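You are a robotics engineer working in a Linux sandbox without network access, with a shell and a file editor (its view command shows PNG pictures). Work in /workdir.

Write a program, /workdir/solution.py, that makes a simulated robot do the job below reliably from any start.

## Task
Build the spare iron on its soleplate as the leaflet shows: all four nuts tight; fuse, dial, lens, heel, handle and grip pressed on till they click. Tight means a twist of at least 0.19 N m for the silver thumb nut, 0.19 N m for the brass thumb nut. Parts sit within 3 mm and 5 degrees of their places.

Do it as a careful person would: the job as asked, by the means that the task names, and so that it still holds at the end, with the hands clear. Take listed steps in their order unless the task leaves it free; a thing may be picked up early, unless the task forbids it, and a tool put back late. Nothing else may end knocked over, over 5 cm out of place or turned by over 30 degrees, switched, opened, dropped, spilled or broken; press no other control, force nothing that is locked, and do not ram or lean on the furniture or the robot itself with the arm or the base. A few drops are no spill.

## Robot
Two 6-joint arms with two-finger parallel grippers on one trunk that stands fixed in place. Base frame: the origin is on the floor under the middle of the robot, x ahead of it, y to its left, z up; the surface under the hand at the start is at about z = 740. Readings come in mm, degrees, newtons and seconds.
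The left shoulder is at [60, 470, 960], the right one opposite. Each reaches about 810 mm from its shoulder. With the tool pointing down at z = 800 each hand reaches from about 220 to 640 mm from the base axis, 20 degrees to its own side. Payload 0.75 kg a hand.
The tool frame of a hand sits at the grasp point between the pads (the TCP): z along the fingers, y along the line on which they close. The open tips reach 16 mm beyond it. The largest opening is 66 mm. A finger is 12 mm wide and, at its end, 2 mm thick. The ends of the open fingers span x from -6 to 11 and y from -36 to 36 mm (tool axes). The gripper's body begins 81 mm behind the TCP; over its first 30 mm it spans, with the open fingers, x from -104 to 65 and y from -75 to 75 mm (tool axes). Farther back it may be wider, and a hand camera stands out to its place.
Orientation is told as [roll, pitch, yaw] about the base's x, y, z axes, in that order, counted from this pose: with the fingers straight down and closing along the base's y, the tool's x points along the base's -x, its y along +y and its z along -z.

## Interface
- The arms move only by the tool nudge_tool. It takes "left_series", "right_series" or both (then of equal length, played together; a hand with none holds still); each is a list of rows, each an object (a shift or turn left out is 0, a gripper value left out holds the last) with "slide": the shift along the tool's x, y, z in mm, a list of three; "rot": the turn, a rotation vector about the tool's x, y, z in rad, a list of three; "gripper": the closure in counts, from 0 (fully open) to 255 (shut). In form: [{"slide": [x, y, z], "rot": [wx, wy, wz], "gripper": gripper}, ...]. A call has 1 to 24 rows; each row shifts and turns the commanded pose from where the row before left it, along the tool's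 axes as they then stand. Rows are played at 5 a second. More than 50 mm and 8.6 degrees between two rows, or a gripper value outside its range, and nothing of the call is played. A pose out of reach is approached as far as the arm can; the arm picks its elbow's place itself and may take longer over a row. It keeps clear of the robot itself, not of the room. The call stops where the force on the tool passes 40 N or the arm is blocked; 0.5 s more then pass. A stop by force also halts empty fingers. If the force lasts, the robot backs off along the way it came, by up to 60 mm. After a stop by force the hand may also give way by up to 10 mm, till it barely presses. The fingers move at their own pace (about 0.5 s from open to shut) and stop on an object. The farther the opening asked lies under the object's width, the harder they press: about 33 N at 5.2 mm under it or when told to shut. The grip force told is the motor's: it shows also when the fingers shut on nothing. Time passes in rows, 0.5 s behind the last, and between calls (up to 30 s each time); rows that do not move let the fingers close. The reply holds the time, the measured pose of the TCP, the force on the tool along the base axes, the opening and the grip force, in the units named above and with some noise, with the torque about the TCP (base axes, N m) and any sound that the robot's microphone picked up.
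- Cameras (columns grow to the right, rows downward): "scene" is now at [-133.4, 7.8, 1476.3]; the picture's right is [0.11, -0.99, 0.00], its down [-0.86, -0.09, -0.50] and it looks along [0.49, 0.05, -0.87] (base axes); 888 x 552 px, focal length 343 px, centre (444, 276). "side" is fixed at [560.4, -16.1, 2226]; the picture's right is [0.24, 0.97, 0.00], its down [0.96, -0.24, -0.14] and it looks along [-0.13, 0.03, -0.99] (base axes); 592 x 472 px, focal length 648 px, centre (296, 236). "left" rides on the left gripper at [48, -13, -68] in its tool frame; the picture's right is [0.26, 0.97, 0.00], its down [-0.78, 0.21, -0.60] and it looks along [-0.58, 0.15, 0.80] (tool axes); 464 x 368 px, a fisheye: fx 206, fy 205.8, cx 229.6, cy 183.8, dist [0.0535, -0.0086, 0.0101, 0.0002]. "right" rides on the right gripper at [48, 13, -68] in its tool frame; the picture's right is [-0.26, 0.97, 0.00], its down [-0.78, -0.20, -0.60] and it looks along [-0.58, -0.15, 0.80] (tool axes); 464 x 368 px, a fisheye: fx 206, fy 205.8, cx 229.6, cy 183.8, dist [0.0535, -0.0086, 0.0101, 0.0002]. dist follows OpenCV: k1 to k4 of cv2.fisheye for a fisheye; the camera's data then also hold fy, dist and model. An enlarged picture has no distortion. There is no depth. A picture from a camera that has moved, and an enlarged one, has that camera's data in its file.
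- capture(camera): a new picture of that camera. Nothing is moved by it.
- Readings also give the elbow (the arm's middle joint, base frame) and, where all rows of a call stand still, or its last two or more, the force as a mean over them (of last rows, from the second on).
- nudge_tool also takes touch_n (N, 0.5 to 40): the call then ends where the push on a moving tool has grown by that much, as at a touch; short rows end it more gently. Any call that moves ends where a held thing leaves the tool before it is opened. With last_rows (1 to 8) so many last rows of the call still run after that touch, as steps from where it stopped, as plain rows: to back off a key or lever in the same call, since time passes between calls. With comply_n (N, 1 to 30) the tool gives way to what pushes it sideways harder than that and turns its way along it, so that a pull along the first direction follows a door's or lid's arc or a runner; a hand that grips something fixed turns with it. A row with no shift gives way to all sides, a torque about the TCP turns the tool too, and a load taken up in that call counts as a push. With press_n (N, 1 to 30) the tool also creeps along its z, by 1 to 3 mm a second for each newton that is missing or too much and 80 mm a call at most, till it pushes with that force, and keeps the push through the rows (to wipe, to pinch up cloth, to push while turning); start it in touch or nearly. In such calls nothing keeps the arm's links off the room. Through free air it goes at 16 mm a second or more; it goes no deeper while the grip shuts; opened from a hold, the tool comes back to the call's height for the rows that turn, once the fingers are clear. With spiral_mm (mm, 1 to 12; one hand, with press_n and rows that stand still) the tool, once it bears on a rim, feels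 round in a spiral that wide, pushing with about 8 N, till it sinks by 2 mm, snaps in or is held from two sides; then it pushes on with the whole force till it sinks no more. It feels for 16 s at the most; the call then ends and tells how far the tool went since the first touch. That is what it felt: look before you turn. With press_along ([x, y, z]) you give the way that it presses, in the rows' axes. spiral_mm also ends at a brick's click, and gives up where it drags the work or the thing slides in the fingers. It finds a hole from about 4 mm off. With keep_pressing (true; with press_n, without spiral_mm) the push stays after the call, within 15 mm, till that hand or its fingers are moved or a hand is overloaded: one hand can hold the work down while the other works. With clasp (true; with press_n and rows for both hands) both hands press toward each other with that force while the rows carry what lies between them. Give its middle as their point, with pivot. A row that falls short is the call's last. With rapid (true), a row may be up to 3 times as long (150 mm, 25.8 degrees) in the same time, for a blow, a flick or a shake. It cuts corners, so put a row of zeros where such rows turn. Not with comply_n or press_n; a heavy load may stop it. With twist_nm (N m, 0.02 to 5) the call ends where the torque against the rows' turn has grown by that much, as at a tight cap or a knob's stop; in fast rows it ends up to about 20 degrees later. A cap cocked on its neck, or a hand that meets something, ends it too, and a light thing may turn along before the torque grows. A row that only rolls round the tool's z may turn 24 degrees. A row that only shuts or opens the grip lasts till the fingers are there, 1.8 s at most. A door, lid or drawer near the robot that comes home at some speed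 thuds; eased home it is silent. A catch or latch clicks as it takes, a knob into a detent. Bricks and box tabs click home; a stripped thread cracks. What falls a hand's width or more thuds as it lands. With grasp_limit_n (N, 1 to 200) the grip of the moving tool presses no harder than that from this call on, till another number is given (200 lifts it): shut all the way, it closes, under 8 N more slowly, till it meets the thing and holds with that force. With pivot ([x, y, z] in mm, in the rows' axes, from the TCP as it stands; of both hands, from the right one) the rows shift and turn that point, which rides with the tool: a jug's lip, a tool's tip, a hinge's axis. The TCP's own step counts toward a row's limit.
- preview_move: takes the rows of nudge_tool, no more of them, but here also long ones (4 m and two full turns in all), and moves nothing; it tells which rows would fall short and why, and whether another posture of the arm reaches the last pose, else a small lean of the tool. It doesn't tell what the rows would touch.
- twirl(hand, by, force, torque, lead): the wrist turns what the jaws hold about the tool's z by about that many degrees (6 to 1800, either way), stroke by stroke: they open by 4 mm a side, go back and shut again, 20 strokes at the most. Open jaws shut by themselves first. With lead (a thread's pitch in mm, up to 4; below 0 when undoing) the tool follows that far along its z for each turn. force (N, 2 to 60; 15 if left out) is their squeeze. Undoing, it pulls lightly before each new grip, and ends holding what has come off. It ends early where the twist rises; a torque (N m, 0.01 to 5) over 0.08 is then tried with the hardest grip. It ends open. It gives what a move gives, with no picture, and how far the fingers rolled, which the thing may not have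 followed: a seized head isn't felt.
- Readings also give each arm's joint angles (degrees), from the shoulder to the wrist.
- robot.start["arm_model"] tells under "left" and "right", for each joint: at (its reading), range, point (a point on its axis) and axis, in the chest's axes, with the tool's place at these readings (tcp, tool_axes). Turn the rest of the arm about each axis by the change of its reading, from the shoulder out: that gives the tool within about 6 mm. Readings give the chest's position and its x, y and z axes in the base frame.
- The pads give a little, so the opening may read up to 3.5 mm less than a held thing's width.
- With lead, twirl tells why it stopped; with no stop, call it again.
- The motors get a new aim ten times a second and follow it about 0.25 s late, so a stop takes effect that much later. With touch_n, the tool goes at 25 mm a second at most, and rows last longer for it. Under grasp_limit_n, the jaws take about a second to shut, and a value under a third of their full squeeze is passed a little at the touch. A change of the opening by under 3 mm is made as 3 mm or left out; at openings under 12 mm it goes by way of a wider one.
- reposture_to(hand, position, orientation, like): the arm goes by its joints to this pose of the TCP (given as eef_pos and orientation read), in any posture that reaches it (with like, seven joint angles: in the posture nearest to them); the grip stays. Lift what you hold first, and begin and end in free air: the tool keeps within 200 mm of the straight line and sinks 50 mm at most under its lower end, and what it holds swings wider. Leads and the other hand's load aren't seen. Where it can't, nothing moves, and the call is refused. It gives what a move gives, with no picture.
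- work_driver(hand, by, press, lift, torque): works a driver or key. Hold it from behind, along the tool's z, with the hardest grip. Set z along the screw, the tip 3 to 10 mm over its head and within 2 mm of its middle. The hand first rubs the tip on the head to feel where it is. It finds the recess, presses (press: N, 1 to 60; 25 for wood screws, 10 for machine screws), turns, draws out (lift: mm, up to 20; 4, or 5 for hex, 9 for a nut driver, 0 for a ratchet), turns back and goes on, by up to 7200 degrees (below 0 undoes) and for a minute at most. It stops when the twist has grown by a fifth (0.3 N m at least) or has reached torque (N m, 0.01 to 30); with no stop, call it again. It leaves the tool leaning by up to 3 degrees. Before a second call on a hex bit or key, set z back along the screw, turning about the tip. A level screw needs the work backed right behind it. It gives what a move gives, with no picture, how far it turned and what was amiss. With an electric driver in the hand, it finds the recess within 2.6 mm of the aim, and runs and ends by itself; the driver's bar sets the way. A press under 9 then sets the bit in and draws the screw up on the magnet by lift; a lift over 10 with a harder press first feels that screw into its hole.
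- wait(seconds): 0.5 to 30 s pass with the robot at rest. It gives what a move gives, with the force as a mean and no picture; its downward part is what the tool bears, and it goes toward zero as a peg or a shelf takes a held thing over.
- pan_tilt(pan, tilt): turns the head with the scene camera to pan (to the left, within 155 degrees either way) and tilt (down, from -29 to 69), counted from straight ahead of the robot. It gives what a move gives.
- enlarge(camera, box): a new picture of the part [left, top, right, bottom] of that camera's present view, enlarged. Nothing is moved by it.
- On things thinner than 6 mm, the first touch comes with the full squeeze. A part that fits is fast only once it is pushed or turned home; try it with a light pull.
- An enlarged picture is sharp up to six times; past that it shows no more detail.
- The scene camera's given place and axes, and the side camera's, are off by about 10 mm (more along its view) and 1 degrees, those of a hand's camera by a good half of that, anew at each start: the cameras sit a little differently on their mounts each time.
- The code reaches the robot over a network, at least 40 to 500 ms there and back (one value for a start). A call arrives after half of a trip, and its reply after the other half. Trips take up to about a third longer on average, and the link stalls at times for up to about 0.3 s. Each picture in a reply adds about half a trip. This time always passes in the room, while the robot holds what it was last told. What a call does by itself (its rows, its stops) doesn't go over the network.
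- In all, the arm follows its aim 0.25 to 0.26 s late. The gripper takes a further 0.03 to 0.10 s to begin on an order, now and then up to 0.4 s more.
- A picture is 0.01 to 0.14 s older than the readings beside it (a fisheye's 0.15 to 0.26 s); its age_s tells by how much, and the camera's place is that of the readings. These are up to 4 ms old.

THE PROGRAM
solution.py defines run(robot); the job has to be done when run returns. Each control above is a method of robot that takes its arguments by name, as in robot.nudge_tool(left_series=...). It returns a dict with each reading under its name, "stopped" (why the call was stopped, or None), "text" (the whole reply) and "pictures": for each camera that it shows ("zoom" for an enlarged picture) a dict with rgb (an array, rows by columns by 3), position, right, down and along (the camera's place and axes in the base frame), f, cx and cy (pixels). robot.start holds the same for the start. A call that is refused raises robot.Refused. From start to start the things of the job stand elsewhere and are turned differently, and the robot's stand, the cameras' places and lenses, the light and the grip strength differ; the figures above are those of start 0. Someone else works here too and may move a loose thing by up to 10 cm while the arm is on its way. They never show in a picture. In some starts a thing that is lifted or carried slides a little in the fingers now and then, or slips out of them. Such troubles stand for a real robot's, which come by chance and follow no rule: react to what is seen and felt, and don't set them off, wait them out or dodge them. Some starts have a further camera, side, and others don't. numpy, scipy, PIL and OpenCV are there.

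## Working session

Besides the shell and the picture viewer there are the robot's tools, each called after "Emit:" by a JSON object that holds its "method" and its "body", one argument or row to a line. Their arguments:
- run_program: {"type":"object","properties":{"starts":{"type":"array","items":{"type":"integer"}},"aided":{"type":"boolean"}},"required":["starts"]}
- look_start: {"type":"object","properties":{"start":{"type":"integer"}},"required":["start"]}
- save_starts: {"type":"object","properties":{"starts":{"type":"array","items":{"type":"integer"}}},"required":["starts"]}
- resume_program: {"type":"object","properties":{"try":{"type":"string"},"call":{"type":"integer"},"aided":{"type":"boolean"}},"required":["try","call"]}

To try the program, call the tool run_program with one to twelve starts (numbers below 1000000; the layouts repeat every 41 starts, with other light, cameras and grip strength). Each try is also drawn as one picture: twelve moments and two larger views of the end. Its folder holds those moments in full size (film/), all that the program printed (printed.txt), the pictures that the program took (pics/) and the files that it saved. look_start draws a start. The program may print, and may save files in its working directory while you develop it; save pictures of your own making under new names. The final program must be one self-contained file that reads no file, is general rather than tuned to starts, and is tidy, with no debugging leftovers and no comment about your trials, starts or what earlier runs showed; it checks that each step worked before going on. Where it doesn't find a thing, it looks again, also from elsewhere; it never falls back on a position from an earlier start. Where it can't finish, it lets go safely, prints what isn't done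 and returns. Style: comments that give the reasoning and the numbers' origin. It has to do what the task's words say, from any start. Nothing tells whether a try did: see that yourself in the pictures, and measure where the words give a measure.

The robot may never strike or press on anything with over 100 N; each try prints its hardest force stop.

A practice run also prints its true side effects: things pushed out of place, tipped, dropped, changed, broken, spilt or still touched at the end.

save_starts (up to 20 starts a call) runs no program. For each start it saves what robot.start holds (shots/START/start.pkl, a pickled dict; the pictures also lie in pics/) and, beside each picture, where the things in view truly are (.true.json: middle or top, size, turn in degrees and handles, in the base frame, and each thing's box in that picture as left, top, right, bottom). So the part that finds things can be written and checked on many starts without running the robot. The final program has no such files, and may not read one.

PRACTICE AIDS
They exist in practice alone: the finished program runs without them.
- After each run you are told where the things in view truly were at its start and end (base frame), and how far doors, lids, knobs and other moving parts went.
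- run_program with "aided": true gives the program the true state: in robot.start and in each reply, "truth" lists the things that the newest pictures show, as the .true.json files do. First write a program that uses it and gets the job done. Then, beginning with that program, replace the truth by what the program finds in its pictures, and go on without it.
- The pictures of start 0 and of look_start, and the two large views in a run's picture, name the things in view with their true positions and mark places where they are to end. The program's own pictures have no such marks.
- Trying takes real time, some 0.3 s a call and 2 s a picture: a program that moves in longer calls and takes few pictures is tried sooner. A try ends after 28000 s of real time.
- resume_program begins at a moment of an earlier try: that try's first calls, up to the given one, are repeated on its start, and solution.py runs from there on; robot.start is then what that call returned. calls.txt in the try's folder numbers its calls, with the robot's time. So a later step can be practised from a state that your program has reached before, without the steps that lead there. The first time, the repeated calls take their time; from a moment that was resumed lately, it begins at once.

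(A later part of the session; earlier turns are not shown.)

```bash
cd /workdir; cat src/50_room.py src/55_grasps.py
```

```text
# ---------------------------------------------------------------------------------------------------------------------
# Keeping clear of things
# ---------------------------------------------------------------------------------------------------------------------

def near_and_far(shape):
    """A finger's points: close-set near its tip, sparse behind."""
    near, far = shape.cloud(2.0), shape.cloud(7.0)
    return near[near[:, 2] > -10], far[far[:, 2] <= -10]


FINGER_POINTS = [near_and_far(shape) for shape in FINGERS]
# The rail, the camera, the housing opposite it, the motor and the wrist, from the task's figures and from pictures.
BODY_POINTS = np.vstack([shape.cloud(14.0) for shape in (
    box(-19, 19, -75, 75, -99, -72), box(35, 66, -28, 28, -92, -58), box(-104, -45, -23, 23, -135, -83),
    box(-45, 35, -30, 30, -140, -95), box(-38, 38, -35, 35, -235, -140))])


class Room:
    """A map of how high things stand on the table, in cells of 1 mm."""
    LOW, SIZE = np.array([-720, -330]), np.array([1440, 820])

    def __init__(self, items, ground=None):
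        if ground is None:
            self.heights = np.full(self.SIZE, -1, np.float32)  # no place to put things, beyond the table's edges
            (left, right), (front, back) = self.cells(np.reshape(TABLE, (2, 2)).T)
            self.heights[left:right, front:back] = 0
        else:
            self.heights = ground.heights.copy()
        for shape, T in items:
            points = apply(T, shape.cloud(1.5 if shape.radius < 150 else 4.0))
            cells = np.array(self.cells(points))
            low, high = cells.min(1), cells.max(1) + 1
            layer = np.full(high - low + 8, -1, np.float32)
            np.maximum.at(layer, tuple(cells - low[:, None] + 4), points[:, 2])
            layer = cv2.morphologyEx(layer, cv2.MORPH_CLOSE, np.ones((3, 3) if shape.radius < 150 else (7, 7), np.uint8))
            area = self.heights[low[0]:high[0], low[1]:high[1]]
            np.maximum(area, layer[4:-4, 4:-4], out=area)
        self.grown, self.shrunk = {}, {}

    def cells(self, points):
        return tuple(np.clip(np.rint(points[..., k] - self.LOW[k]).astype(np.intp), 0, self.SIZE[k] - 1) for k in (0, 1))

    def top(self, points, margin):
        """The greatest height within so many mm of each point."""
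        if margin not in self.grown:
            form = cv2.MORPH_ELLIPSE if margin < 7 else cv2.MORPH_RECT
            self.grown[margin] = cv2.dilate(self.heights, cv2.getStructuringElement(form, (2 * margin + 1,) * 2))
        return self.grown[margin][self.cells(points)]

    def bottom(self, points, margin):
        """The least height within so many mm of each point."""
        if margin not in self.shrunk:
            self.shrunk[margin] = cv2.erode(self.heights, np.ones((2 * margin + 1,) * 2, np.uint8))
        return self.shrunk[margin][self.cells(points)]

    def is_flat(self, points, margin):
        return self.top(points, margin).max() - self.bottom(points, margin).min() < 0.5

    def gap(self, poses, points, margin):
        """For each pose, how far the lowest of the points stays above whatever is within the margin of it."""
        W = np.swapaxes(poses[..., :3, :3].astype(np.float32) @ points.T.astype(np.float32), -1, -2) + poses[..., None, :3, 3]
        return (W[..., 2] - self.top(W, margin)).min(-1)

    def hand_gap(self, poses, width, margin=2):
        """The same for the hand. Parts behind the fingertips are less well known and get more room."""
        gaps = [self.gap(poses, BODY_POINTS, max(margin, 8)) - 5]
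        for (near, far), way in zip(FINGER_POINTS, (1, -1)):
            out = np.array([0, way * width / 2, 0])
            gaps += [self.gap(poses, near + out, margin), self.gap(poses, far + out, max(margin, 3)) - 2]
        return np.min(gaps, 0)


def raised(arm, q, level):
    """The joint angles with the fingertips lifted to a level by the shoulder, an arc that is always within reach."""
    q = q.copy()
    for _ in range(3):
        rise = max(level - apply(arm.tool(q), TIP)[2], 0) / max(wrist_radius(q), 250)
        q[[1, 4]] += -rise, rise * math.cos(q[3])
        q = np.clip(q, *JOINT_RANGE.T)
    return q


def travel(arm, goal, room, load=None, opening=None, speed=230):
    """Goes by the joints to the goal's angles, as low as is safe. load holds a carried thing's points (tool's axes)."""
    best = (-np.inf,)
    for level in (0, 80, 110, 140, 180, 230, 290):
        waypoints = [arm.q, raised(arm, arm.q, level), raised(arm, goal, level), goal]
        poses = arm.tool(arm.timed(waypoints, 60))
        gaps = room.hand_gap(poses, arm.width if opening is None else opening, 8)
        if load is not None:
            gaps = np.minimum(gaps, room.gap(poses, load, 8))
        # Near its ends the way may come as close to things as the ends themselves do.
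        tips = poses[:, :3, 3]
        wanted = np.minimum.reduce([gaps[end] + 0.4 * np.linalg.norm(tips - tips[end], axis=1) for end in (0, -1)]).clip(max=25)
        spare = (gaps - wanted).min()
        if spare > best[0] + 1:
            best = spare, waypoints
        if spare > -1:
            break
    stopped = arm.follow(arm.timed(best[1], speed), opening)
    if stopped:
        raise Trouble(f"the arm was stopped on its way ({stopped})")
    if arm.adrift or abs(arm.q - goal).max() > rad(1.8):
        arm.regain_command()
        arm.follow(arm.timed([arm.q, goal], 60))


def stances(arm, point, distance, leans=(0, 15, 30, 42), above=rad(12)):
    """Tool poses from which the camera sees a point at a distance, just past the fingertips, and their joint angles."""
    sight = apply(arm.mount @ rot_x(above), (0, 0, distance))
    poses = np.array([pointing((0, 0, 0), rad(heading), rad(lean), rad(roll)) for lean in leans
                      for heading in range(0, 360, 15) for roll in ((0, 90, 180, 270) if lean else (0,))])
    poses[:, :3, 3] = point - poses[:, :3, :3] @ sight
    q = arm.joints(poses)
    within = joint_room(q) > 0
    return poses[within], q[within]


# ---------------------------------------------------------------------------------------------------------------------
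# How parts are held, and by which arm. The jig lies at the limit of the arms' reach, so the hands have to lean, and
# a part that no single hold takes from where it lies to where it belongs is set down and taken anew on the way.
# ---------------------------------------------------------------------------------------------------------------------

HOVER = 45.0  # how far above a part the hand looks at it
PLAY, LEAST_PLAY = 8.0, 4.0  # how much wider than a part the fingers pass it: as a rule, and where room is short


class Grasp:
    """A tool pose in a part's axes, the part's width there, a cost, and how much higher it may be taken if need be."""

    def __init__(self, T, width, cost, slack):
        self.T, self.width, self.cost, self.slack = T, width, cost, slack


def pinches(at, width, floor, heading=0, cost=0.0, slack=3.0, depth=4.0, leans=(0, 10, 20, 27, 34, 41, 48, 55)):
    """Grasps about a point that lean either way along a heading (degrees) and close across it. The fingertips go past
    the point by depth, or till their lower corner (5 mm from their middle) is at the floor."""
    grasps = []
    for lean in sorted({way * rad(lean) for lean in leans for way in (1, -1)}):
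        past = min(depth, (at[2] - floor - 5 * abs(math.sin(lean))) / max(math.cos(lean), 0.1))
        grasps += [Grasp(pointing(at, rad(heading), lean, roll) @ shift(0, 0, past), width, cost, slack) for roll in (0, math.pi)]
    return grasps


def plate_pinches(floor, slack):
    """A plate's sides are parallel behind its middle (x = -10), and taper ahead of it."""
    return [grasp for x, width, cost in ((-12, 55.8, 0), (-28, 56.5, 0.3), (-45, 56.4, 1.2), (3, 54, 0.8))
            for grasp in pinches((x, 0, 3), width, floor, cost=cost, slack=slack, depth=7)]


def wall_pinches():
    """The skirt is too wide for the hand, and is taken by its wall: at either side, or at the rear."""
    sides = [grasp for x, y, slope, cost in ((-20, 48.3, -3.5, 0), (-50, 49.1, 0.5, 0.3), (10, 44.3, -12, 0.3), (-75, 48, 4, 1))
             for way in (1, -1) for grasp in pinches((x, way * y, 17), 5.2, 9, way * slope, cost, depth=8)]
    return sides + pinches((-98.2, 0, 17), 5.2, 9, 90, 1.5, depth=8)


class Kind:
    """A kind of part.

    Its twins are the turns that leave it the same, its doubles those that leave its outline much the same, and its
    rests are the ways it can lie. A small part has a body (its sizes along x, y and z, the last negative if it can't be
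    taken by its ends) by which it can be held however it lies.
    """

    def __init__(self, name, grasps, turns=1, either_end=False, rests=(), body=None, doubles=()):
        self.name, self.shape, self.grasps, self.round = name, SHAPES[name], grasps, turns > 2
        self.spots = SPOTS.get(name, ())
        self.doubles = [turn(np.radians(double), self.shape.middle) for double in doubles]
        ends = [np.eye(4)] + [turn((0, math.pi, 0), self.shape.middle)] * either_end
        self.twins = np.array([rot_z(2 * math.pi * k / turns) @ end for k in range(turns) for end in ends])
        self.rests = [shift(0, 0, -apply(R, self.shape.points)[:, 2].min()) @ R for R in (np.eye(4), *rests)]
        self.leeway = []  # turns out of a rest from which it falls back into that rest
        for rest, axis in itertools.product(self.rests[1:] if body else (), range(3)):
            if abs(rest[2, axis]) < 0.1 and body[axis] > 0:
                heading = math.degrees(math.atan2(rest[1, axis], rest[0, axis])) + 90
                self.grasps += [Grasp(inv(rest) @ grasp.T, grasp.width, 1.0, grasp.slack) for grasp in pinches(
                    apply(rest, (0, 0, abs(body[2]) / 2)), body[axis], 1.5, heading, slack=2.0, depth=2)]


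def on_side(axis, degrees=90):
    return turn(rad(degrees) * np.eye(3)[axis])


KINDS = {kind.name: kind for kind in (
    # The thin plates lie on rails, which lets the fingertips reach below them.
    Kind("element", plate_pinches(-2.5, 3.4)),
    Kind("insulator", plate_pinches(-2.5, 3.4)),
    # Where its sides are out of reach, the pressure plate is taken by the rim of its pocket, 5.6 mm high.
    Kind("pressure plate", plate_pinches(1.0, 3.0) + pinches((-10, 0, 11), 33, 8.6, 90, 3.5, 0.7)
         + pinches((-10, 0, 11), 38.6, 8.6, 0, 3.5, 0.7)),
    Kind("silver nut", pinches((0, 0, 5.5), 24.7, 1.5), 24, True, [on_side(1)], (24.7, 24.7, 11)),
    # Only 6 mm lie between the terminal block's place and the plates, so across its width it is best held high up.
    Kind("terminal block", pinches((0, 0, 7), 48, 2, cost=0.2) + pinches((0, 0, 10), 18, 7.5, 90, 0.6, 1.5), 2,
         rests=[on_side(1), on_side(0)], body=(18, 48, -14)),
    # The thermostat's lowest 5.6 mm go into its pocket.
    Kind("thermostat", pinches((0, 0, 11.5), 31.8, 7, slack=2.0) + pinches((0, 0, 11.5), 25.6, 7, 90, slack=2.0), 2,
         rests=[on_side(1), on_side(0)], body=(25.6, 31.8, -15.8)),
    Kind("spacer", pinches((0, 0, 8.5), 16, 3, depth=2.5), 24, True, [on_side(1)], (16, 16, 17)),
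    Kind("fuse", pinches((0, 0, 7), 23.7, 2, depth=2) + pinches((0, 0, 7), 13.7, 2, 90, depth=2), 2,
         rests=[on_side(1), on_side(0), on_side(1, 180)], body=(13.7, 23.7, 13.8),
         doubles=[(0, angle, 0) for angle in (0, 90, 180, 270)]),
    Kind("skirt", wall_pinches()),
    Kind("hood", [grasp for x, width, cost in ((-22, 56, 0), (-45, 57, 0.6), (-5, 55.5, 0.4))
                  for grasp in pinches((x, 0, 22), width, 15, cost=cost, depth=6)]),
    Kind("brass nut", pinches((0, 0, 5.5), 24.7, 1.5), 24, True, [on_side(1)], (24.7, 24.7, 11)),
    # The heel is taken by its lug, by the top of its plate, or by the plate's edges.
    Kind("heel", pinches((-1, 0, 5), 36, 1.2) + pinches((-23.3, 0, 38), 6.6, 25, 90, 1.5, depth=8)
         + [grasp for z, width, cost in ((26, 49.7, 2.5), (15, 55, 3))
            for grasp in pinches((-23.3, 0, z), width, -20, 0, cost, depth=5, leans=range(0, 140, 12))],
         rests=[on_side(1, 56.9), on_side(1, -90)]),
    Kind("lens", pinches((0, 0, 5.5), 14, 1.2, slack=2.0, depth=1.5), 24, rests=[on_side(1), on_side(1, 180)],
         body=(14, 14, 13), doubles=[(0, 0, 0), (0, 180, 0)]),
    Kind("dial", [grasp for heading in range(0, 180, 15) for grasp in pinches((0, 0, 6), 39.4, 1.5, heading)],
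         doubles=[(0, 0, angle) for angle in range(0, 360, 4)]),
    Kind("handle", [grasp for x, width, cost in ((-12, 31.3, 0), (-27, 31, 0.3)) for grasp in pinches(
        (x, 0, 46.4), width, 38, cost=cost, depth=7)]),
    Kind("grip", [grasp for x, width, cost in ((-23, 31, 0), (-45, 33.5, 0.8), (0, 32.3, 0.8)) for grasp in pinches(
        (x, 0, 4), width, -1.0, cost=cost, slack=2.0, depth=6)]))}
# The heel can't stand. Set down on its lower edge, it leans over onto its lug, 57 degrees from upright.
del KINDS["heel"].rests[0]
KINDS["heel"].leeway = [turn((0, -rad(angle), 0), np.array([-20, 0, -47.5])) for angle in (15, 30, 45)]


def strain(arm, poses, above, reserve=2.5):
    """A cost for holding the tool at poses, and a height above them: for leaning, and for joints near their limits.
    Plans keep some degrees in reserve, for the part that does not sit in the hand just as planned."""
    room = np.minimum(joint_room(arm.joints(poses)), joint_room(arm.joints(shift(0, 0, above) @ poses)))
    lean = np.arccos(np.clip(-poses[..., 2, 2], -1, 1))
    cost = 0.6 * (lean / rad(45)) ** 2 + 1.5 * np.maximum(1 - room / rad(15), 0) ** 2
    return np.where((room > rad(reserve - 1)) & (lean < rad(64 - reserve)), cost, np.inf)


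def needed_rise(room, poses, width, allowed):
    """How much higher than the poses the hand has to stay, with its fingers opened round a part of that width, and a
    cost for that. Rather than rise by more than is allowed, the hand makes do with the least of room."""
    roomy = np.maximum(0.5 - room.hand_gap(poses, min(width + PLAY, OPEN)), 0)
    if np.all(roomy <= allowed):
        return roomy, 0.15 * roomy
    snug = np.maximum(0.5 - room.hand_gap(poses, width + LEAST_PLAY, 1), allowed)
    return np.minimum(roomy, snug), np.where(roomy > allowed, 2 + 0.15 * snug, 0.15 * roomy)


def skew_between(A, B):
    """The degrees between two poses."""
    return math.degrees(np.linalg.norm(vector_of(inv(A) @ B)))


def berth(grasp, skew):
    """The room that a part takes up between fingers that are so many degrees askew to it."""
    return grasp.width + 0.45 * skew


class Station:
    """A pose at which a part is taken or left, with the cost of doing so for each arm, grasp and twin. The pose may be
    askew to that in which the part lies: the fingers turn it as they shut, or it topples when they open."""

    def __init__(self, kind, T, arms, above, lying=None):
        self.kind, self.T, self.skew = kind, T, 0 if lying is None else skew_between(T, lying)
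        self.poses = (T @ kind.twins)[None] @ np.array([grasp.T for grasp in kind.grasps])[:, None]
        self.costs = np.full((len(arms), *self.poses.shape[:2]), np.inf)
        # The fingers must point down, and close along a fairly level line.
        fair = (-self.poses[..., 2, 2] > 0.45) & (abs(self.poses[..., 2, 1]) < 0.6)
        for costs, arm in zip(self.costs, arms):
            costs[fair] = strain(arm, self.poses[fair], above) + 0.08 * self.skew

    def check(self, room, drop=None, lying=None):
        """Rules out what collides. A part may be taken higher by its grasp's slack, and let go of higher by drop."""
        itself = Room([(self.kind.shape, self.T if lying is None else lying)])
        for index, grasp in enumerate(self.kind.grasps):
            tried = np.isfinite(self.costs[:, index]).any(0)
            if tried.any():
                poses, allowed = self.poses[index, tried], grasp.slack if drop is None else drop
                width = berth(grasp, 0 if lying is None else self.skew)
                rises, costs = needed_rise(room, poses, width, allowed)
                good = (rises <= allowed) & (itself.hand_gap(poses, min(width + PLAY, OPEN), 0) > -3)
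                self.costs[:, index, tried] += np.where(good & (width < OPEN - LEAST_PLAY), costs, np.inf)
        return self

    def avoid(self, tried):
        """Makes the grasps dearer that are much like one of the poses tried."""
        for T in tried:
            near = np.linalg.norm(self.poses[..., :3, :] @ (*TIP, 1) - apply(T, TIP), axis=-1) < 9
            self.costs += near * (abs(self.poses[..., :3, 1] @ T[:3, 1]) > 0.9) * (0.5 + (self.poses[..., :3, 2] @ T[:3, 2] > 0.97))
        return self


# Places to set a part down, in zones: before the jig, where both arms reach, and on either board.
ZONES = ([[(x + dx, y) for y in (-165, -190, -135) for dx in (0, -20, 20)] for x in (0, -60, 60, -110, 110)]
         + [[(way * x, y) for x in xs for y in (-110, -60, -10, -140, 40)] for way in (1, -1) for xs in ((230, 270), (340, 390, 520))])


def resting_places(kind, room):
    """Poses on free, flat ground: for each rest, heading and zone the first that is."""
    for rest in kind.rests:
        spread = kind.round and abs(rest[2, 2]) > 0.99
        for heading in np.radians([0] if spread else range(0, 360 // (2 if len(kind.twins) == 2 and rest[2, 2] > 0.99 else 1), 20)):
            lying = rot_z(heading) @ rest
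            footprint = apply(lying, kind.shape.cloud(6.0)) - apply(lying, kind.shape.middle)
            for zone in ZONES:
                for x, y in zone:
                    points = footprint + (x, y, 0)
                    level = room.top(points, 12).max()
                    if level < 9 and room.bottom(points, 12).min() > level - 0.5:
                        yield shift(*((x, y) - apply(lying, kind.shape.middle)[:2]), level) @ lying
                        break


def releases(kind, T):
    """The poses in which a part can be let go of so as to lie at T."""
    def lowest(S):
        return apply(S, kind.shape.points)[:, 2].min()

    return [T] + [T @ leeway for leeway in kind.leeway if lowest(T @ leeway) > lowest(T) - 0.5]


class Route:
    """The first leg of a part's way: the arm, its grasp, the turn that the shutting fingers give the part, the tool's
    pose in the part's axes after that, and the resting place that the part is taken to, unless that is its home."""

    def __init__(self, cost, arm, grasp, part, starts, target):
        start = min(starts, key=lambda station: station.costs[arm, grasp].min())
        self.cost, self.arm, self.grasp, self.target = cost, arm, part.kind.grasps[grasp], target
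        self.skew, self.width = inv(part.T) @ start.T, berth(self.grasp, start.skew)
        self.hold = part.kind.twins[start.costs[arm, grasp].argmin()] @ self.grasp.T


def plan(part, arms, room, tried, goal=None):
    """The cheapest way for a part to a goal (a station), over up to three stops, or just up. None if there is none.
    It keeps away from tool poses that were tried before."""
    kind, stop_cost = part.kind, 3.0  # every regrasp takes time and can fail
    holding = np.array([grasp.cost for grasp in kind.grasps])
    last = np.zeros((len(arms), len(holding))) if goal is None else goal.costs.min(2)
    starts, stops, checked = [], None, set()

    def least(stations):
        return np.min([station.costs.min(2) for station in stations], 0)

    def best(onward):
        return np.unravel_index((first + onward).argmin(), first.shape)

    for skews in ((0,), (15, -15, 30, -30)) if np.isfinite(last).any() else ():
        starts += [Station(kind, turn(rad(skew) * UP, part.middle()) @ part.T, arms, HOVER, part.T).check(room, lying=part.T)
                   .avoid(tried) for skew in skews]
        first = least(starts) + holding
        if (first + last).min() < first.min() + last.min() + stop_cost:
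            return Route((first + last).min(), *best(last), part, starts, None)
        if stops is None:
            stops = [[Station(kind, T, arms, HOVER, rest) for T in releases(kind, rest)] for rest in resting_places(kind, room)]
            takes, leaves = (np.reshape([least(stop[:count]) for stop in stops], (-1, *last.shape)) for count in (1, None))
        while True:
            # onward[arm, grasp] is the cost of the rest of the way while holding the part so; via is the next stop.
            onward, via, holds = last, np.full(last.shape, -1), None
            for _ in range(3 if stops else 0):
                taking = (takes + holding + onward).reshape(len(stops), -1)
                holds, through = taking.argmin(1), leaves + taking.min(1)[:, None, None] + stop_cost
                via, onward = np.where(through.min(0) < onward, through.argmin(0), via), np.minimum(onward, through.min(0))
            if not np.isfinite((first + onward).min()):
                break
            hold, way = best(onward), []
            while via[hold] >= 0 and len(way) < 4:
                way.append(via[hold])
                hold = np.unravel_index(holds[way[-1]], last.shape)
            if checked.issuperset(way):
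                return Route((first + onward).min(), *best(onward), part, starts, stops[way[0]][0].T if way else None)
            # Collisions take long to check, so only stops that would be used are checked.
            for k in set(way) - checked:
                leaves[k], takes[k] = least([station.check(room) for station in stops[k]]), least(stops[k][:1])
                checked.add(k)
    return None
```

```bash
cd /workdir; cat dev/dry.py dev/e15.py dev/note.py dev/common.py dev/plans.py dev/why.py dev/ed.py
```

```text
# kinematic dry run: perfect perception, no contacts
exec(open('/workdir/dev/dv.py').read())
import traceback
VERB=os.environ.get('V')
OUT=[]
def note(tag,who,*a):
    if a and isinstance(a[0],Fit): return
    l='t%.0f %s %s %s'%(R.clock,tag,getattr(who,'name',who),' '.join(('%.1f'%x if isinstance(x,(float,np.floating)) else str(np.round(x)) if isinstance(x,np.ndarray) else str(x)) for x in a))
    OUT.append((tag,who,a,l))
    if VERB: print(l)
class Fake:
    class Refused(Exception): pass
    def __init__(s):
        s.start=pickle.load(open('/workdir/shots/0/start.pkl','rb')); s.clock=0; s.r=dict(s.start); s.calls=0; s.low=1
    def reply(s,a,stopped=None):
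        q=a.aim-Arm.lag(a.aim,a.moving); T=a.shoulder@forward(q)
        s.r[a.side+'_eef_pos']=T[:3,3]; s.r[a.side+'_orientation']=Rotation.from_matrix(T[:3,:3]@DOWN).as_euler('xyz',degrees=True)
        s.r['stopped']=stopped; s.r['text']='click'; s.calls+=1; return dict(s.r)
    def nudge_tool(s,**k):
        side='left' if 'left_series' in k else 'right'; a=J.arms[side=='right']; rows=k[side+'_series']; s.clock+=len(rows)*.2+.8
        if 'gripper' in rows[0]:
            g=rows[0]['gripper']; s.r[side+'_width']=66*(1-g/255) if g<255 else s.width; s.clock+=.5
        return s.reply(a)
    def reposture_to(s,hand,**k):
        s.clock+=1.5; return s.reply(J.arms[hand=='right'])
_pl=Arm.place_by_joints
def pl(self,aim,**k): self.aim=aim; _pl(self,aim,**k)
Arm.place_by_joints=pl
Arm.zoom=lambda s,*a:None
_follow=Arm.follow
class DJ(Job):
    def views_of(s,*a): R.clock+=2; return []
    def examine(s,part): R.clock+=2; part.examined=True; return True
    def check_hold(s,*a,**k): s.held.T=s.active.tool()@s.in_hand
    def find_home(s,step,views): return step.home
    def look_for(s,*a): raise SystemError('look_for')
    def pick(s,part,route): R.width=route.grasp.width; return Job.pick(s,part,route)
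    def release(s):
        p=s.held; Job.release(s)
        if p.fitted: p.T=shift(0,0,7 if s.step.pitch else 0)@s.step.home
    def strokes(s,poses,height,pitch):
        t,_=Job.strokes(s,poses,height,pitch); return t,2*(height-t*pitch<0)
    def go(s,goal,opening=None):
        arm=s.active; load=None if s.held is None else apply(s.in_hand,s.held.shape.cloud(5.0)); room=s.scene.room(s.held)
        def fol(path,*a,**k):
            P=arm.tool(np.array([blendq for i in range(len(path)-1) for blendq in np.linspace(path[i],path[i+1],4)])) if len(path)>1 else arm.tool(np.array(path))
            g=room.hand_gap(P,arm.width if opening is None else opening,2).min(); gl=99 if load is None else room.gap(P,load,2).min()
            if min(g,gl)<2: note('CLOSE',getattr(s,'step',''),float(g),float(gl))
            return _follow(arm,path,*a,**k)
        arm.follow=fol
        try: Job.go(s,goal,opening)
        finally: del arm.follow
def setup(s):
    global R,J
    R=Fake(); J=DJ(R); parts,boards,leaf,base=pickle.load(open('/workdir/dev/sv_%s.pkl'%s,'rb'))
    sc=Scene.__new__(Scene); sc.boards=boards; sc.leaflet=leaf; sc.forgotten=[]
    sc.ground=Room([(JIG+SOLE,np.eye(4)),*zip(BOARDS+RACKS,boards*2)]); sc.fixed=Room([(TRAYS,np.eye(4)),(LEAFLET,leaf),*zip(PEGS,boards)],sc.ground)
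    sc.parts=[Part(KINDS[n],T,sc.ground,np.array([0,-600,700])) for n,T in parts]; J.scene=sc
    for a in J.arms: a.start_up(); a.base=base; a.mount=camtool(a.side)
    return J
if __name__=='__main__':
  for s in sys.argv[1:]:
    J=setup(s); t0=time.time(); res=[]
    for st in J.steps:
        OUT.clear(); J.step=st
        try: J.do(st)
        except (Trouble,SystemError) as e:
            res.append('%s FAIL(%s)'%(st.name,[l for t,w,a,l in OUT if t=='TROUBLE'][:1])); J.held=None
            p=st.part or [p for p in J.scene.forgotten if p.kind is st.kind][0]; st.part=p; p.T=st.home; p.fitted=True
            if p not in J.scene.parts: J.scene.parts.append(p)
            continue
        n=sum(t=='width' for t,w,a,l in OUT); cost=[a[0] for t,w,a,l in OUT if t=='route' and a]
        x=['x%d'%n]*(n>1)+['c%.1f'%cost[-1]]*int(cost[-1]>2.2)+['%s%d/%.0f'%(a[0][0],a[1],a[2]) for t,w,a,l in OUT if t=='arc']+[l.split(None,1)[1][:70] for t,w,a,l in OUT if t in('TROUBLE','CLOSE')][:2]
        if x: res.append(st.name[:6]+' '+' '.join(x))
    print(s,'jig',inv(J.arms[0].base)[:2,3].round(),'%.0fs %d calls cpu %.0f:'%(R.clock,R.calls,time.time()-t0),'; '.join(res),flush=True)
import fcntl,traceback,resource,contextlib
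@contextlib.contextmanager
def slot(n=3):
    f=open('/tmp/slot%d.lock'%(os.getpid()%n),'w'); fcntl.flock(f,fcntl.LOCK_EX)
    try: yield
    finally: f.close()
_find=Search.find
def find_locked(s,kinds):
    with slot(): return _find(s,kinds)
Search.find=find_locked
class Late(Exception): pass
def run(robot):
    robot=Spy(robot); job=Job(robot); NOTE['job']=job
    plan_=PLANS.get(START,PLANS.get(None)); t0=time.process_time(); res=[]
    _do=job.do; count={}
    def do(step):
        count[step.name]=count.get(step.name,0)+1
        if plan_ is not None and count[step.name]>plan_.count(step.name): return
        c0=job.arms[0].reply['clock']; c0=max(a.reply['clock'] for a in job.arms); note('STEP',step)
        try: _do(step); ok='ok'
        except Trouble as e:
            ok='FAIL'; note('FAILED',step,e)
            if plan_ is None: raise
            job.recover(step,e)
        finally: res.append('%s:%s%.0f'%(step.name[:5],'' if step.done else 'FAIL',max(a.reply['clock'] for a in job.arms)-c0))
    job.do=do
    _note=Spy.note
    def tick(r):
        _note(robot,r)
        if r.get('clock',0)>LIMIT and not NOTE.get('late'): NOTE['late']=1; raise Late()
    robot.note=tick
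    for stage in (job.build,job.finish):
        try: stage()
        except (Trouble,robot.Refused,Late) as e: print('Stopped',repr(e)[:150]); note('STOP','',repr(e))
        except Exception as e: print('CRASH',repr(e)[:150]); note('CRASH','',traceback.format_exc())
    print(' '.join(res),'cpu %.0f mem %d'%(time.process_time()-t0,resource.getrusage(0).ru_maxrss/1024))
NOTE={'n':0,'job':None,'f':open('notes.txt','w') if 'start' in os.getcwd() else None}
def overlay(view,items,screens):
    k=200/np.percentile(view.rgb.max(2),97); img=np.clip(view.rgb*max(k,1),0,255).astype(np.uint8)
    for sh,T in items:
        E=Edges(view,sh,T,screens,500)
        for q in np.round(E.p).astype(int): img[q[1],q[0]]=(255,0,255)
    return img
def note(tag,who,*a):
    job=NOTE['job']; arm=job.active
    head='#%d t%.0f %s %s %s'%(job.robot.n,arm.reply['clock'] if arm else 0,arm.side[0] if arm else '-',tag,getattr(who,'name',who))
    if a and isinstance(a[0],Fit):
        f,views=a[0],a[1]; shape=a[2] if len(a)>2 else who.shape; NOTE['n']+=1
        txt='[%d] sup %.2f n%d step %s %s'%(NOTE['n'],f.support,f.count,f.step[:3].round(1),np.degrees(f.step[3:]).round(1))
        img=overlay(views[0],[(shape,f.T)],[arm.blinds()] if arm else [])
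        cv2.putText(img,'%d %s'%(NOTE['n'],tag),(4,14),0,.5,(255,0,0),1)
        os.makedirs('fits',exist_ok=True); cv2.imwrite('fits/%03d.jpg'%NOTE['n'],img[...,::-1],[1,92])
    else: txt=' '.join(('%.1f'%x if isinstance(x,(float,np.floating)) else str(np.round(x,1)) if isinstance(x,np.ndarray) else str(x)) for x in a)
    NOTE['f'].write(head+' '+txt+'\n'); NOTE['f'].flush()
import os,pickle,time
np.set_printoptions(suppress=True,precision=2,linewidth=200)
START=int(os.getcwd().split('start')[-1]) if 'start' in os.getcwd() else -1
LOG=[]
def keep(tag,v,**k):
    ok,buf=cv2.imencode('.png',v.rgb)
    LOG.append(dict(tag=tag,png=buf,T=v.T.copy(),f=v.f,centre=v.centre,dist=v.dist,gains=v.gains,q=getattr(v,'q',None),**k))
def save():
    pickle.dump(LOG,open('log.pkl','wb'))
class Spy:
    def __init__(s,robot):
        s.r=robot; s.start=robot.start; s.Refused=robot.Refused; s.f=open('spy.txt','w'); s.n=0; s.truth={}; s.note(robot.start)
    def note(s,r):
        t=r.get('truth')
        if t:
            for x in (t if isinstance(t,list) else t.get('things',[])): s.truth[(x['name'],tuple(x['centre']))]=x
    def __getattr__(s,name):
        def call(**k):
            r=getattr(s.r,name)(**k); s.n+=1; s.note(r)
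            s.f.write('#%d %s %s\n'%(s.n,name,{a:(len(b) if a.endswith('series') else b) for a,b in k.items()}))
            if name not in('capture','enlarge'): s.f.write('   '+' | '.join(l for l in r['text'].splitlines() if not l.startswith(('chest','head pan')) and not any(w in l for w in('_elbow','_orientation','_eef_pos')))[:900]+'\n')
            s.f.flush(); return r
        return call
E,I,P,S,B,T,SP,F,SK,H,BR,HE,L,D,HA,G='element','insulator','pressure plate','silver nut','terminal block','thermostat','spacer','fuse','skirt','hood','brass nut','heel','lens','dial','handle','grip'
LIMIT=850
PLANS={0:[SK,H,BR,BR,HA,G],13:[SK,H,BR,L,HE],8:[B,F,SK,H,HE,L],9:[B,F,SK,H,HA,G],3:[E,I,P,T,SK,H,D],10:[E,I,P,S,SP],1:[SK,H,HE,L],24:[B,SK,H,L,HA,G],2:[E,I,P,T,B,SP],30:[B,F,SK,H,BR]}
# plans only: for each layout and step, say whether there's a route, and why not
src=open('/workdir/dev/dry.py').read().split("if __name__")[0]; exec(src)
for s in sys.argv[1:]:
    J=setup(s); res=[]
    for st in J.steps:
        parts=[p for p in J.scene.parts if p.kind is st.kind and not p.fitted]; t0=time.time()
        b=Station(st.kind,st.home,J.arms,st.over+14); m0=np.isfinite(b.costs).any(2).sum(); b.check(J.scene.room(*parts),st.drop); m1=np.isfinite(b.costs).any(2).sum()
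        rs=[(plan(p,J.arms,J.scene.room(p),b),p) for p in parts]; t0=time.time()-t0
        r,p=min(rs,key=lambda x:x[0].cost if x[0] else 1e9); room=J.scene.room(p)
        if r is None:
            a=Station(p.kind,p.T,J.arms,HOVER); n0=np.isfinite(a.costs).any(2).sum(); a.check(room); n1=np.isfinite(a.costs).any(2).sum()
            d=min(np.hypot(*(p.middle()-apply(x.base,x.shoulder[:3,3]))[:2]) for x in J.arms)
            res.append('NO %s at %s d%.0f up %s start %d/%d goal %d/%d'%(p.name,p.middle().round(),d,p.T[2,:3].round(1),n1,n0,m1,m0))
        elif r.cost>float(os.environ.get('C',7)) and p.name!='heel' or r.cost>11 or skew_between(r.skew,np.eye(4))>1 or t0>6: res.append('%s c%.1f s%.0f %.0fs'%(p.name[:6],r.cost,skew_between(r.skew,np.eye(4)),t0))
        p.T=st.home; p.fitted=True; J.scene.ground=Room([(p.shape,p.T)],J.scene.ground)
    if res: print(s,'; '.join(res),flush=True)
def sub(f,a,b,n=1):
    f='/workdir/src/'+f if not f.startswith('/') else f
    s=open(f).read(); assert s.count(a)>=1,(f,a); assert n==0 or s.count(a)==1,(f,'many',a); open(f,'w').write(s.replace(a,b))
def cut(f,a,b,new):
    f='/workdir/src/'+f if not f.startswith('/') else f
    s=open(f).read(); i=s.index(a); j=s.index(b,i) if b else len(s); open(f,'w').write(s[:i]+new+s[j:])
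A,R,G,V,T,J,M,P='40_arm.py','50_room.py','55_grasps.py','60_survey.py','70_task.py','80_job.py','20_models.py','25_parts.py'
```

```bash
cd /workdir; cat src/60_survey.py
```

```text
# ---------------------------------------------------------------------------------------------------------------------
# Finding the parts
# ---------------------------------------------------------------------------------------------------------------------

def plan_view(views, low, high, scale=1.7):
    """Joins views taken from one place into a picture that looks straight down, at scale pixels to a mm of table."""
    eye = views[0].T[:3, 3]
    xs, ys = np.arange(low[0], high[0], 1 / scale), np.arange(high[1], low[1], -1 / scale)
    rgb, seen = np.zeros((len(ys), len(xs), 3), np.uint8), np.zeros((len(ys), len(xs)), bool)
    for top in range(0, len(ys), 100):
        X, Y = np.meshgrid(xs, ys[top:top + 100])
        # The views differ only in what they crop and enlarge. They fade out toward their borders, hiding the seams.
        P = apply(inv(views[0].T), np.dstack([X, Y, 0 * X]))
        total, weights = 0, 1e-6
        for view in views:
            p = view.pixels(P).astype(np.float32)
            fade = np.clip(np.minimum(p, view.size - 1 - p).min(2, keepdims=True) / 40, 0, 1)
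            total, weights = total + fade * cv2.remap(view.rgb, p, None, cv2.INTER_CUBIC), weights + fade
        rgb[top:top + 100], seen[top:top + 100] = np.rint(total / weights), weights[..., 0] > 0.1
    joined = View({"rgb": rgb, "position": eye, "right": (1, 0, 0), "down": (0, -1, 0), "along": (0, 0, -1), "f": scale * eye[2],
                   "cx": (eye[0] - xs[0]) * scale + 0.5, "cy": (ys[0] - eye[1]) * scale + 0.5}, views[0].gains)
    joined.seen = seen
    return joined


def spot_evidence(views, kind, T, screens):
    """Adds up how much darker than their surroundings a part's spots are. Each that is not counts against."""
    evidence = 0.0
    for view, (spot, radius) in itertools.product(views, kind.spots):
        S = T @ spot
        if S[:3, 2] @ unit(view.T[:3, 3] - S[:3, 3]) > 0.2 and not screened(view, apply(inv(view.T), [S[:3, 3]]), screens)[0]:
            inner, outer = (view.colours(view.project(apply(S, ring(circle(r, n=12), 0)))[None])[0]
                            for r in (0.55 * radius, 1.3 * radius + 1))
            inner, outer = np.percentile(inner, 25, axis=0), np.median(outer, 0)  # light may fall into one side of a hole
            evidence += np.clip(((outer - inner) / (outer + 15)).max(), 0, 0.4) / 0.2 - 1
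    return evidence


def tell_apart(views, kind, found, screens, loyalty=0.0):
    """Chooses by the part's spots between a fitted pose and its doubles. Where no spot shows, loyalty speaks for the
    pose as it was, and after that most parts stand upright."""
    fits = []
    for double in sorted(kind.doubles, key=lambda D: -spot_evidence(views, kind, found.T @ D, screens))[:4]:
        other = fit(views, kind.shape, found.T @ double, doubt(1.5, 3), screens, (4, 3))
        other.evidence = spot_evidence(views, kind, other.T, screens)
        liking = 0.5 * (other.T[2, 2] > 0.7) + loyalty * np.allclose(double, np.eye(4))
        fits.append((0.3 * other.merit + other.evidence + liking, other))
    return max(fits, key=lambda pair: pair[0])[1] if fits else found


class Part:
    """A part at pose T, as seen from a place. Near an edge of the ground it may be tilted, and higher or lower along
    the line of sight."""

    def __init__(self, kind, T, ground, eye):
        self.kind, self.name, self.shape, self.T = kind, kind.name, kind.shape, T
        self.doubt = doubt((2.5, 2.5, 0.7), (2, 2, 6))
        if not ground.is_flat(self.points(), 8):
            sight = np.append(4 * unit(eye - self.middle()), np.zeros(3))
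            self.doubt = doubt((2.5, 2.5, 1), 7) + np.outer(sight, sight)
        self.fitted = False  # whether it is on its guides
        self.examined = False  # whether a hand's camera has seen it
        self.studied = False  # whether it is known on which side its holes are

    def points(self):
        return apply(self.T, self.shape.points)

    def middle(self):
        return apply(self.T, self.shape.middle)


class Trial:
    """Fits parts to a view without knowing how they lie."""
    SURE, LIKELY = 0.55, 0.36  # shares of a part's edges; chance fits reach about 0.3

    def __init__(self, view, scene, screens):
        self.view, self.scene, self.screens = view, scene, list(screens)

    def seated(self, shape, T):
        """Slides a pose along the line of sight to the lowest place at which the part does not sink into the ground."""
        points, ground = apply(T, shape.cloud(shape.radius // 12 + 2)), self.scene.ground
        ray = apply(T, shape.middle) - self.view.T[:3, 3]
        rise = -points[:, 2].min()
        for _ in range(24):
            moved = points + ray * rise / ray[2]
            sunk = (ground.bottom(moved, 2) - moved[:, 2]).max()
            if sunk < 0.3:
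                break
            rise += min(sunk, 4)
        return shift(ray * rise / ray[2]) @ T

    def poses_at(self, kind, at, tilt):
        """Poses worth trying at a point: each way to lie at each heading, or upright and tilted to eight sides."""
        shape = kind.shape
        leans = [turn(rad(angle) * np.array([math.cos(a), math.sin(a), 0])) for a in np.arange(8) * math.pi / 4
                 for angle in ((14,) if shape.radius > 25 else (20, 38))] if tilt else [np.eye(4)]
        for rest in kind.rests[:1] if tilt else kind.rests:
            spun = (kind.round or len(kind.doubles) > 4) and abs(rest[2, 2]) > 0.99
            stride = (10 if shape.radius > 40 else 15) * (2 if tilt else 1)
            for heading, lean in itertools.product([0] if spun else range(0, 360, stride), leans):
                yield self.seated(shape, shift(at) @ lean @ rot_z(rad(heading)) @ pose(rest[:3, :3]) @ shift(-shape.middle))
        post = self.scene.boards[1] @ shift(HEEL_POST)
        if kind.name == "heel" and angle_between(post[:3, 3] - self.view.T[:3, 3], at - self.view.T[:3, 3]) < 60 / self.distance(at):
            yield from (post @ rot_z(rad(heading)) for heading in range(0, 360, 10))

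    def distance(self, at):
        return np.linalg.norm(at - self.view.T[:3, 3])

    def best_of(self, shape, poses):
        """Slides each pose's outline over the view, and fits the eight that lie best."""
        view, tried = self.view, []
        for T in poses:
            edges, middle = Edges(view, shape, T, self.screens[:1], 140), apply(T, shape.middle)
            per_mm = view.f[0] / (middle - view.T[:3, 3]).dot(view.T[:3, 2])
            large = shape.radius * per_mm > 60
            if len(edges) > 15:
                for score, slid in edges.best_shifts((0.6 * shape.radius + 6) * per_mm, *((3.0, 2) if large else (1.5, 1)), keep=2):
                    tried.append((score, large, shift(view.on_level(view.project(middle) + slid, middle[2]) - middle) @ T))
        fits = [fit([view], shape, T, doubt((4, 4, 1), 8), self.screens, (9, 5, 3) if large else (4, 3))
                for _, large, T in sorted(tried, key=lambda entry: -entry[0])[:8]]
        for found in fits:
            found.merit += 0.4 * (found.T[2, 2] > 0.7)  # most parts stand upright
        return max(fits, key=lambda candidate: candidate.merit, default=Fit(np.eye(4)))

    def try_at(self, kind, at, thorough=False):
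        """The best fit of a kind of part near a point. A small part on uneven ground is also tried tilted."""
        view, shape = self.view, kind.shape
        best = self.best_of(shape, self.poses_at(kind, at, False))
        uneven = not self.scene.ground.is_flat(apply(best.T, shape.points), 3)
        if uneven and (thorough or best.support > self.LIKELY and shape.radius < 25):
            best = max(best, self.best_of(shape, self.poses_at(kind, at, True)), key=lambda candidate: candidate.merit)
        if best.support > self.LIKELY and shape.radius > 40:  # it may have locked onto the wrong edge of a thin wall
            found = locate([view], shape, self.seated(shape, best.T), doubt((2, 2, 1), 2), self.screens, 3, 0.8)
            best = max(best, found, key=lambda candidate: candidate.support)
        return tell_apart([view], kind, best, self.screens) if best.support > self.LIKELY else best


class Search(Trial):
    """Looks for parts in a plan view: their outlines are tried where their paint stands out from the ground."""
    SHRINK = 2

    def __init__(self, view, scene, blinds=()):
        super().__init__(view, scene, [*blinds, *scene.screens()])
        self.per_mm = view.f[0] / view.T[2, 3] / self.SHRINK
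        self.colours = np.ascontiguousarray(view.smooth[::self.SHRINK, ::self.SHRINK])
        top, jig, wood, self.taken = np.zeros((4, *self.colours.shape[:2]), np.float32)
        self.cover(top, box(*TABLE, -1, 0), np.eye(4), 1, 0)
        top = cv2.erode(top * view.seen[::self.SHRINK, ::self.SHRINK], np.ones((7, 7)))
        self.cover(jig, STAND, np.eye(4), 1)
        for shape, T in zip(BOARDS + RACKS, scene.boards * 2):
            self.cover(wood, shape, T, 1, 0)
        for shape, T in [(LEAFLET, scene.leaflet), *((part.shape, part.T) for part in scene.parts), *blinds]:
            self.cover(self.taken, shape, T, 1, 8 if shape is LEAFLET else 2)
        # The edges of the furniture and of known parts must not speak for another part.
        view.novel = cv2.erode(view.seen.astype(np.float32), np.ones((9, 9)))
        view.novel *= cv2.resize(1 - 0.8 * cv2.erode(self.taken, np.ones((5, 5))), view.size.tolist())
        for shape, T in (*zip(BOARDS + RACKS + PEGS, scene.boards * 3), (STAND, np.eye(4)), (box(*TABLE, -25, 0), np.eye(4))):
            for p in Edges(view, shape, T, count=3000).p:
                cv2.circle(view.novel, np.rint(p).astype(int), 3, 0.3, -1)
        # On a board, whatever is not wood stands out. On the bare table it takes a tint, a lighter grey, or sharp
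        # edges that run in several directions, unlike those of a shadow.
        grey, tint = self.colours.mean(2), np.linalg.norm(chroma(self.colours), axis=2)
        bare = top * (1 - jig) * (1 - wood) * (1 - self.taken) * (tint < 0.06) + 1e-4
        size = (int(45 * self.per_mm),) * 2
        lighter = grey * cv2.blur(bare, size) / cv2.blur((grey + 1) * bare, size) - 1
        self.odd = np.maximum.reduce([tint / 0.05 - 1, lighter / 0.08 - 1, self.corners(grey)]).clip(0, 1)
        self.odd = np.where(wood > 0, 1 - self.like(WOOD, 0.5), self.odd) * top * (1 - 0.6 * jig) * (1 - self.taken)

    def corners(self, grey):
        """From 0 to 0.7, how strongly edges that stand out from the picture's grain run in several directions."""
        detail = np.log(grey + 20) - np.log(cv2.GaussianBlur(grey, (0, 0), 1.5) + 20)
        gx, gy = (cv2.Sobel(detail, cv2.CV_32F, dx, 1 - dx, scale=0.125) for dx in (1, 0))
        power = gx * gx + gy * gy + 1e-12
        grain = cv2.medianBlur((np.sqrt(power) * 5000).clip(0, 255).astype(np.uint8), 51) / np.float32(5000)
        strength = (np.sqrt(power) / (0.003 + 2.5 * grain) - 1).clip(0, 1)
        strength *= (self.view.novel[::self.SHRINK, ::self.SHRINK] == 1) * (1 - self.taken)
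        whole, c, s = (cv2.GaussianBlur(strength * a, (0, 0), 5 * self.per_mm)
                       for a in (1, (gx * gx - gy * gy) / power, 2 * gx * gy / power))
        return np.minimum(4 * (whole - np.hypot(c, s)), 0.7)

    def like(self, paint, strict):
        return likeness(self.colours, (np.array(paint) * (1, 1, strict, 1, 1)).astype(np.float32))

    def cover(self, image, shape, T, value, grow=2):
        """Fills a shape's silhouette, and so many pixels round it, in one of the shrunk images."""
        corners = np.rint(self.view.project(apply(T, shape.triangles)) / self.SHRINK).clip(-3e4, 3e4).astype(np.int32)
        for triangle in corners:
            cv2.fillConvexPoly(image, triangle, value)
        cv2.polylines(image, list(corners), True, value, 2 * grow + 1)

    def leads(self, kind, count):
        """Points at which a part of this kind may lie, the likeliest first."""
        paint = kind.shape.paints[0]
        like = self.like(paint, 0.4 if paint[2] < 0.2 else 0.7) * self.odd
        radius = kind.shape.radius * self.per_mm
        score = cv2.GaussianBlur(like, (0, 0), 0.4 * radius) - 0.5 * cv2.blur(like, (int(4 * radius),) * 2)
        for _ in range(count):
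            y, x = np.unravel_index(score.argmax(), score.shape)
            if score[y, x] < 0.03:
                return
            yield self.view.on_level(np.array([x, y], float) * self.SHRINK, 15)
            cv2.circle(score, (int(x), int(y)), int(min(radius + 9 * self.per_mm, 40 * self.per_mm)), -1, -1)

    def filling(self, kind, T):
        """How much of a part's silhouette stands out from the ground, and is not taken by another part."""
        x, y = np.rint(self.view.project(apply(T, kind.shape.cloud(4.0))) / self.SHRINK).astype(int).T
        return self.odd[y.clip(0, len(self.odd) - 1), x.clip(0, self.odd.shape[1] - 1)].mean()

    def accept(self, kind, found):
        part = Part(kind, self.seated(kind.shape, found.T), self.scene.ground, self.view.T[:3, 3])
        part.found = found; part.fill = self.filling(kind, found.T)  # DEV
        self.scene.parts.append(part)
        self.screens.append((part.shape, part.T))
        self.cover(self.odd, part.shape, part.T, 0)

    def find(self, kinds):
        """Looks for a part of each of the kinds, and returns the kinds of those that it did not find.

        Plain cases are settled first, beginning with large and colourful parts, for bits of which the others could be
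        taken. That leaves fewer leads for the rest, which are then tried tilted too, and of those the best fits win.
        """
        left, fits = sorted(kinds, key=lambda kind: (kind.shape.paints[0, 2] < 0.2, -kind.shape.radius)), []
        for thorough in (False, True):
            for kind in dict.fromkeys(left):
                for at in self.leads(kind, 4 + left.count(kind)):
                    found = self.try_at(kind, at, thorough)
                    if found.support > self.SURE and self.filling(kind, found.T) > 0.3:
                        self.accept(kind, found)
                        left.remove(kind)
                        if kind not in left:
                            break
                    elif found.support > self.LIKELY and not self.scene.refuted(kind, found.T):
                        fits.append((kind, found))
        for kind, found in sorted(fits, key=lambda pair: -pair[1].support * min(self.filling(pair[0], pair[1].T), 0.5)):
            if kind in left and self.filling(kind, found.T) > 0.15:
                self.accept(kind, found)
                left.remove(kind)
        return left


class Scene:
    """What stands where on the table."""
    WHOLE = np.array([-610, -240]), np.array([610, 390])

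    def __init__(self, head):
        self.head, self.parts, self.forgotten = head, [], []
        self.boards = [np.eye(4), np.eye(4)]
        self.bench = self.leaflet = self.ground = self.fixed = None

    def survey(self, kinds):
        """Brings the map up to date, and looks for one more part of each of the kinds. Returns those not found."""
        view, boards, eye = self.overview(*self.WHOLE), self.boards, self.head.wide.T
        self.place_furniture(view)
        unsure = []
        for part in self.loose():
            side = int(part.middle()[0] > 0)
            moves = self.boards[side] @ inv(boards[side]), self.head.wide.T @ inv(eye)  # with its board, or with the table
            supports = [fit([view], part.shape, move @ part.T, doubt(1, 2), self.screens(part), (4, 3)).support for move in moves]
            part.T = moves[np.argmax(supports)] @ part.T
            unsure += [part] * (max(supports) < 0.45)
        self.parts = [part for part in self.parts if part not in unsure]
        left = Search(view, self).find([*kinds, *(part.kind for part in unsure)])
        note("survey", "", [part.name for part in unsure], [kind.name for kind in left], *(six(T)[:2] for T in self.boards))
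        for part in unsure:  # a part that can't be made out is taken to be where it was, till a hand has a look
            if part.kind in left:
                left.remove(part.kind)
                self.parts.append(part)
        return left

    def place_furniture(self, view):
        """The jig and the boards are loose. Each is fitted to the picture, and then the camera to all of them."""
        for _ in range(3):
            jig, *boards = (locate([view], shape, T, doubt((8, 8, 0.01), (0.001, 0.001, 2)), self.screens(), 6, 0.6).T
                            for shape, T in zip((STAND, *BOARDS), (np.eye(4), *self.boards)))
            self.boards = [inv(jig) @ T for T in boards]
            self.bench = sum((shape.moved(T) for shape, T in zip(BOARDS, self.boards)), STAND)
            found = fit([view], self.bench, jig, doubt(4, 0.4), self.screens(), count=1500)
            view.T, self.head.wide.T = inv(found.T) @ view.T, inv(found.T) @ self.head.wide.T
        leaflets = [shift(0, 182, 0) @ rot_z(rad(heading)) for heading in range(-9, 10, 3)]
        for stray in ((30, 12, 0.1), (2, 2, 0.1)):  # its printed frame, 8 mm inside its edge, can be taken for that edge
            self.leaflet = max((locate([self.head.wide, view], LEAFLET, T, doubt(stray, (0.1, 0.1, 2)), tries=1, enough=0.6)
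                                for T in leaflets), key=lambda candidate: candidate.support).T
            leaflets = [self.leaflet @ shift(x, y, 0) for x in (-8, 0, 8) for y in (-5, 0, 5)]
        self.map_heights()

    def map_heights(self):
        """ground is what parts can lie on, and fixed is all that stays where it is."""
        self.ground = Room([(STAND, np.eye(4)), *zip(BOARDS + RACKS, self.boards * 2),
                            *((part.shape, part.T) for part in self.parts if part.fitted)])
        self.fixed = Room([(TRAYS, np.eye(4)), (LEAFLET, self.leaflet), *zip(PEGS, self.boards)], self.ground)

    def overview(self, low, high):
        """A plan view of a part of the table, from enlarged tiles of the head camera's picture."""
        wide, width = self.head.wide, 160  # 5.5 times enlarged
        grid = np.dstack(np.meshgrid(*np.linspace(low, high, 40).T, [0])).reshape(-1, 3)
        p = np.clip(wide.project(grid), 0, wide.size)
        tile = wide.size * width / wide.size[0]
        tiles = []
        for y in spread_over(p[:, 1], tile[1]):
            row = p[abs(p[:, 1] - y) < tile[1] / 2 + 3]
            tiles += [self.head.enlarge(np.array([x, y]), width) for x in spread_over(row[:, 0], tile[0])]
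        return plan_view(tiles, low, high)

    def loose(self):
        return [part for part in self.parts if not part.fitted]

    def forget(self, part):
        self.parts.remove(part)
        self.forgotten.append(part)

    def refuted(self, kind, T):
        """Whether such a part has already been sought there in vain."""
        return any(part.kind is kind and np.linalg.norm(part.middle() - apply(T, kind.shape.middle)) < 6 for part in self.forgotten)

    def room(self, *without):
        return Room([(part.shape, part.T) for part in self.parts if part not in without], self.fixed)

    def screens(self, without=None):
        return [(part.shape, part.T) for part in self.parts if part is not without] + list(zip(RACKS, self.boards))


def spread_over(values, width, overlap=6):
    """The middles of as few overlapping stretches of that width as cover the values."""
    low, high = values.min(), values.max()
    count = math.ceil((high - low - overlap) / (width - overlap))
    return np.linspace(low + width / 2, high - width / 2, count) if count > 1 else [(low + high) / 2]
```

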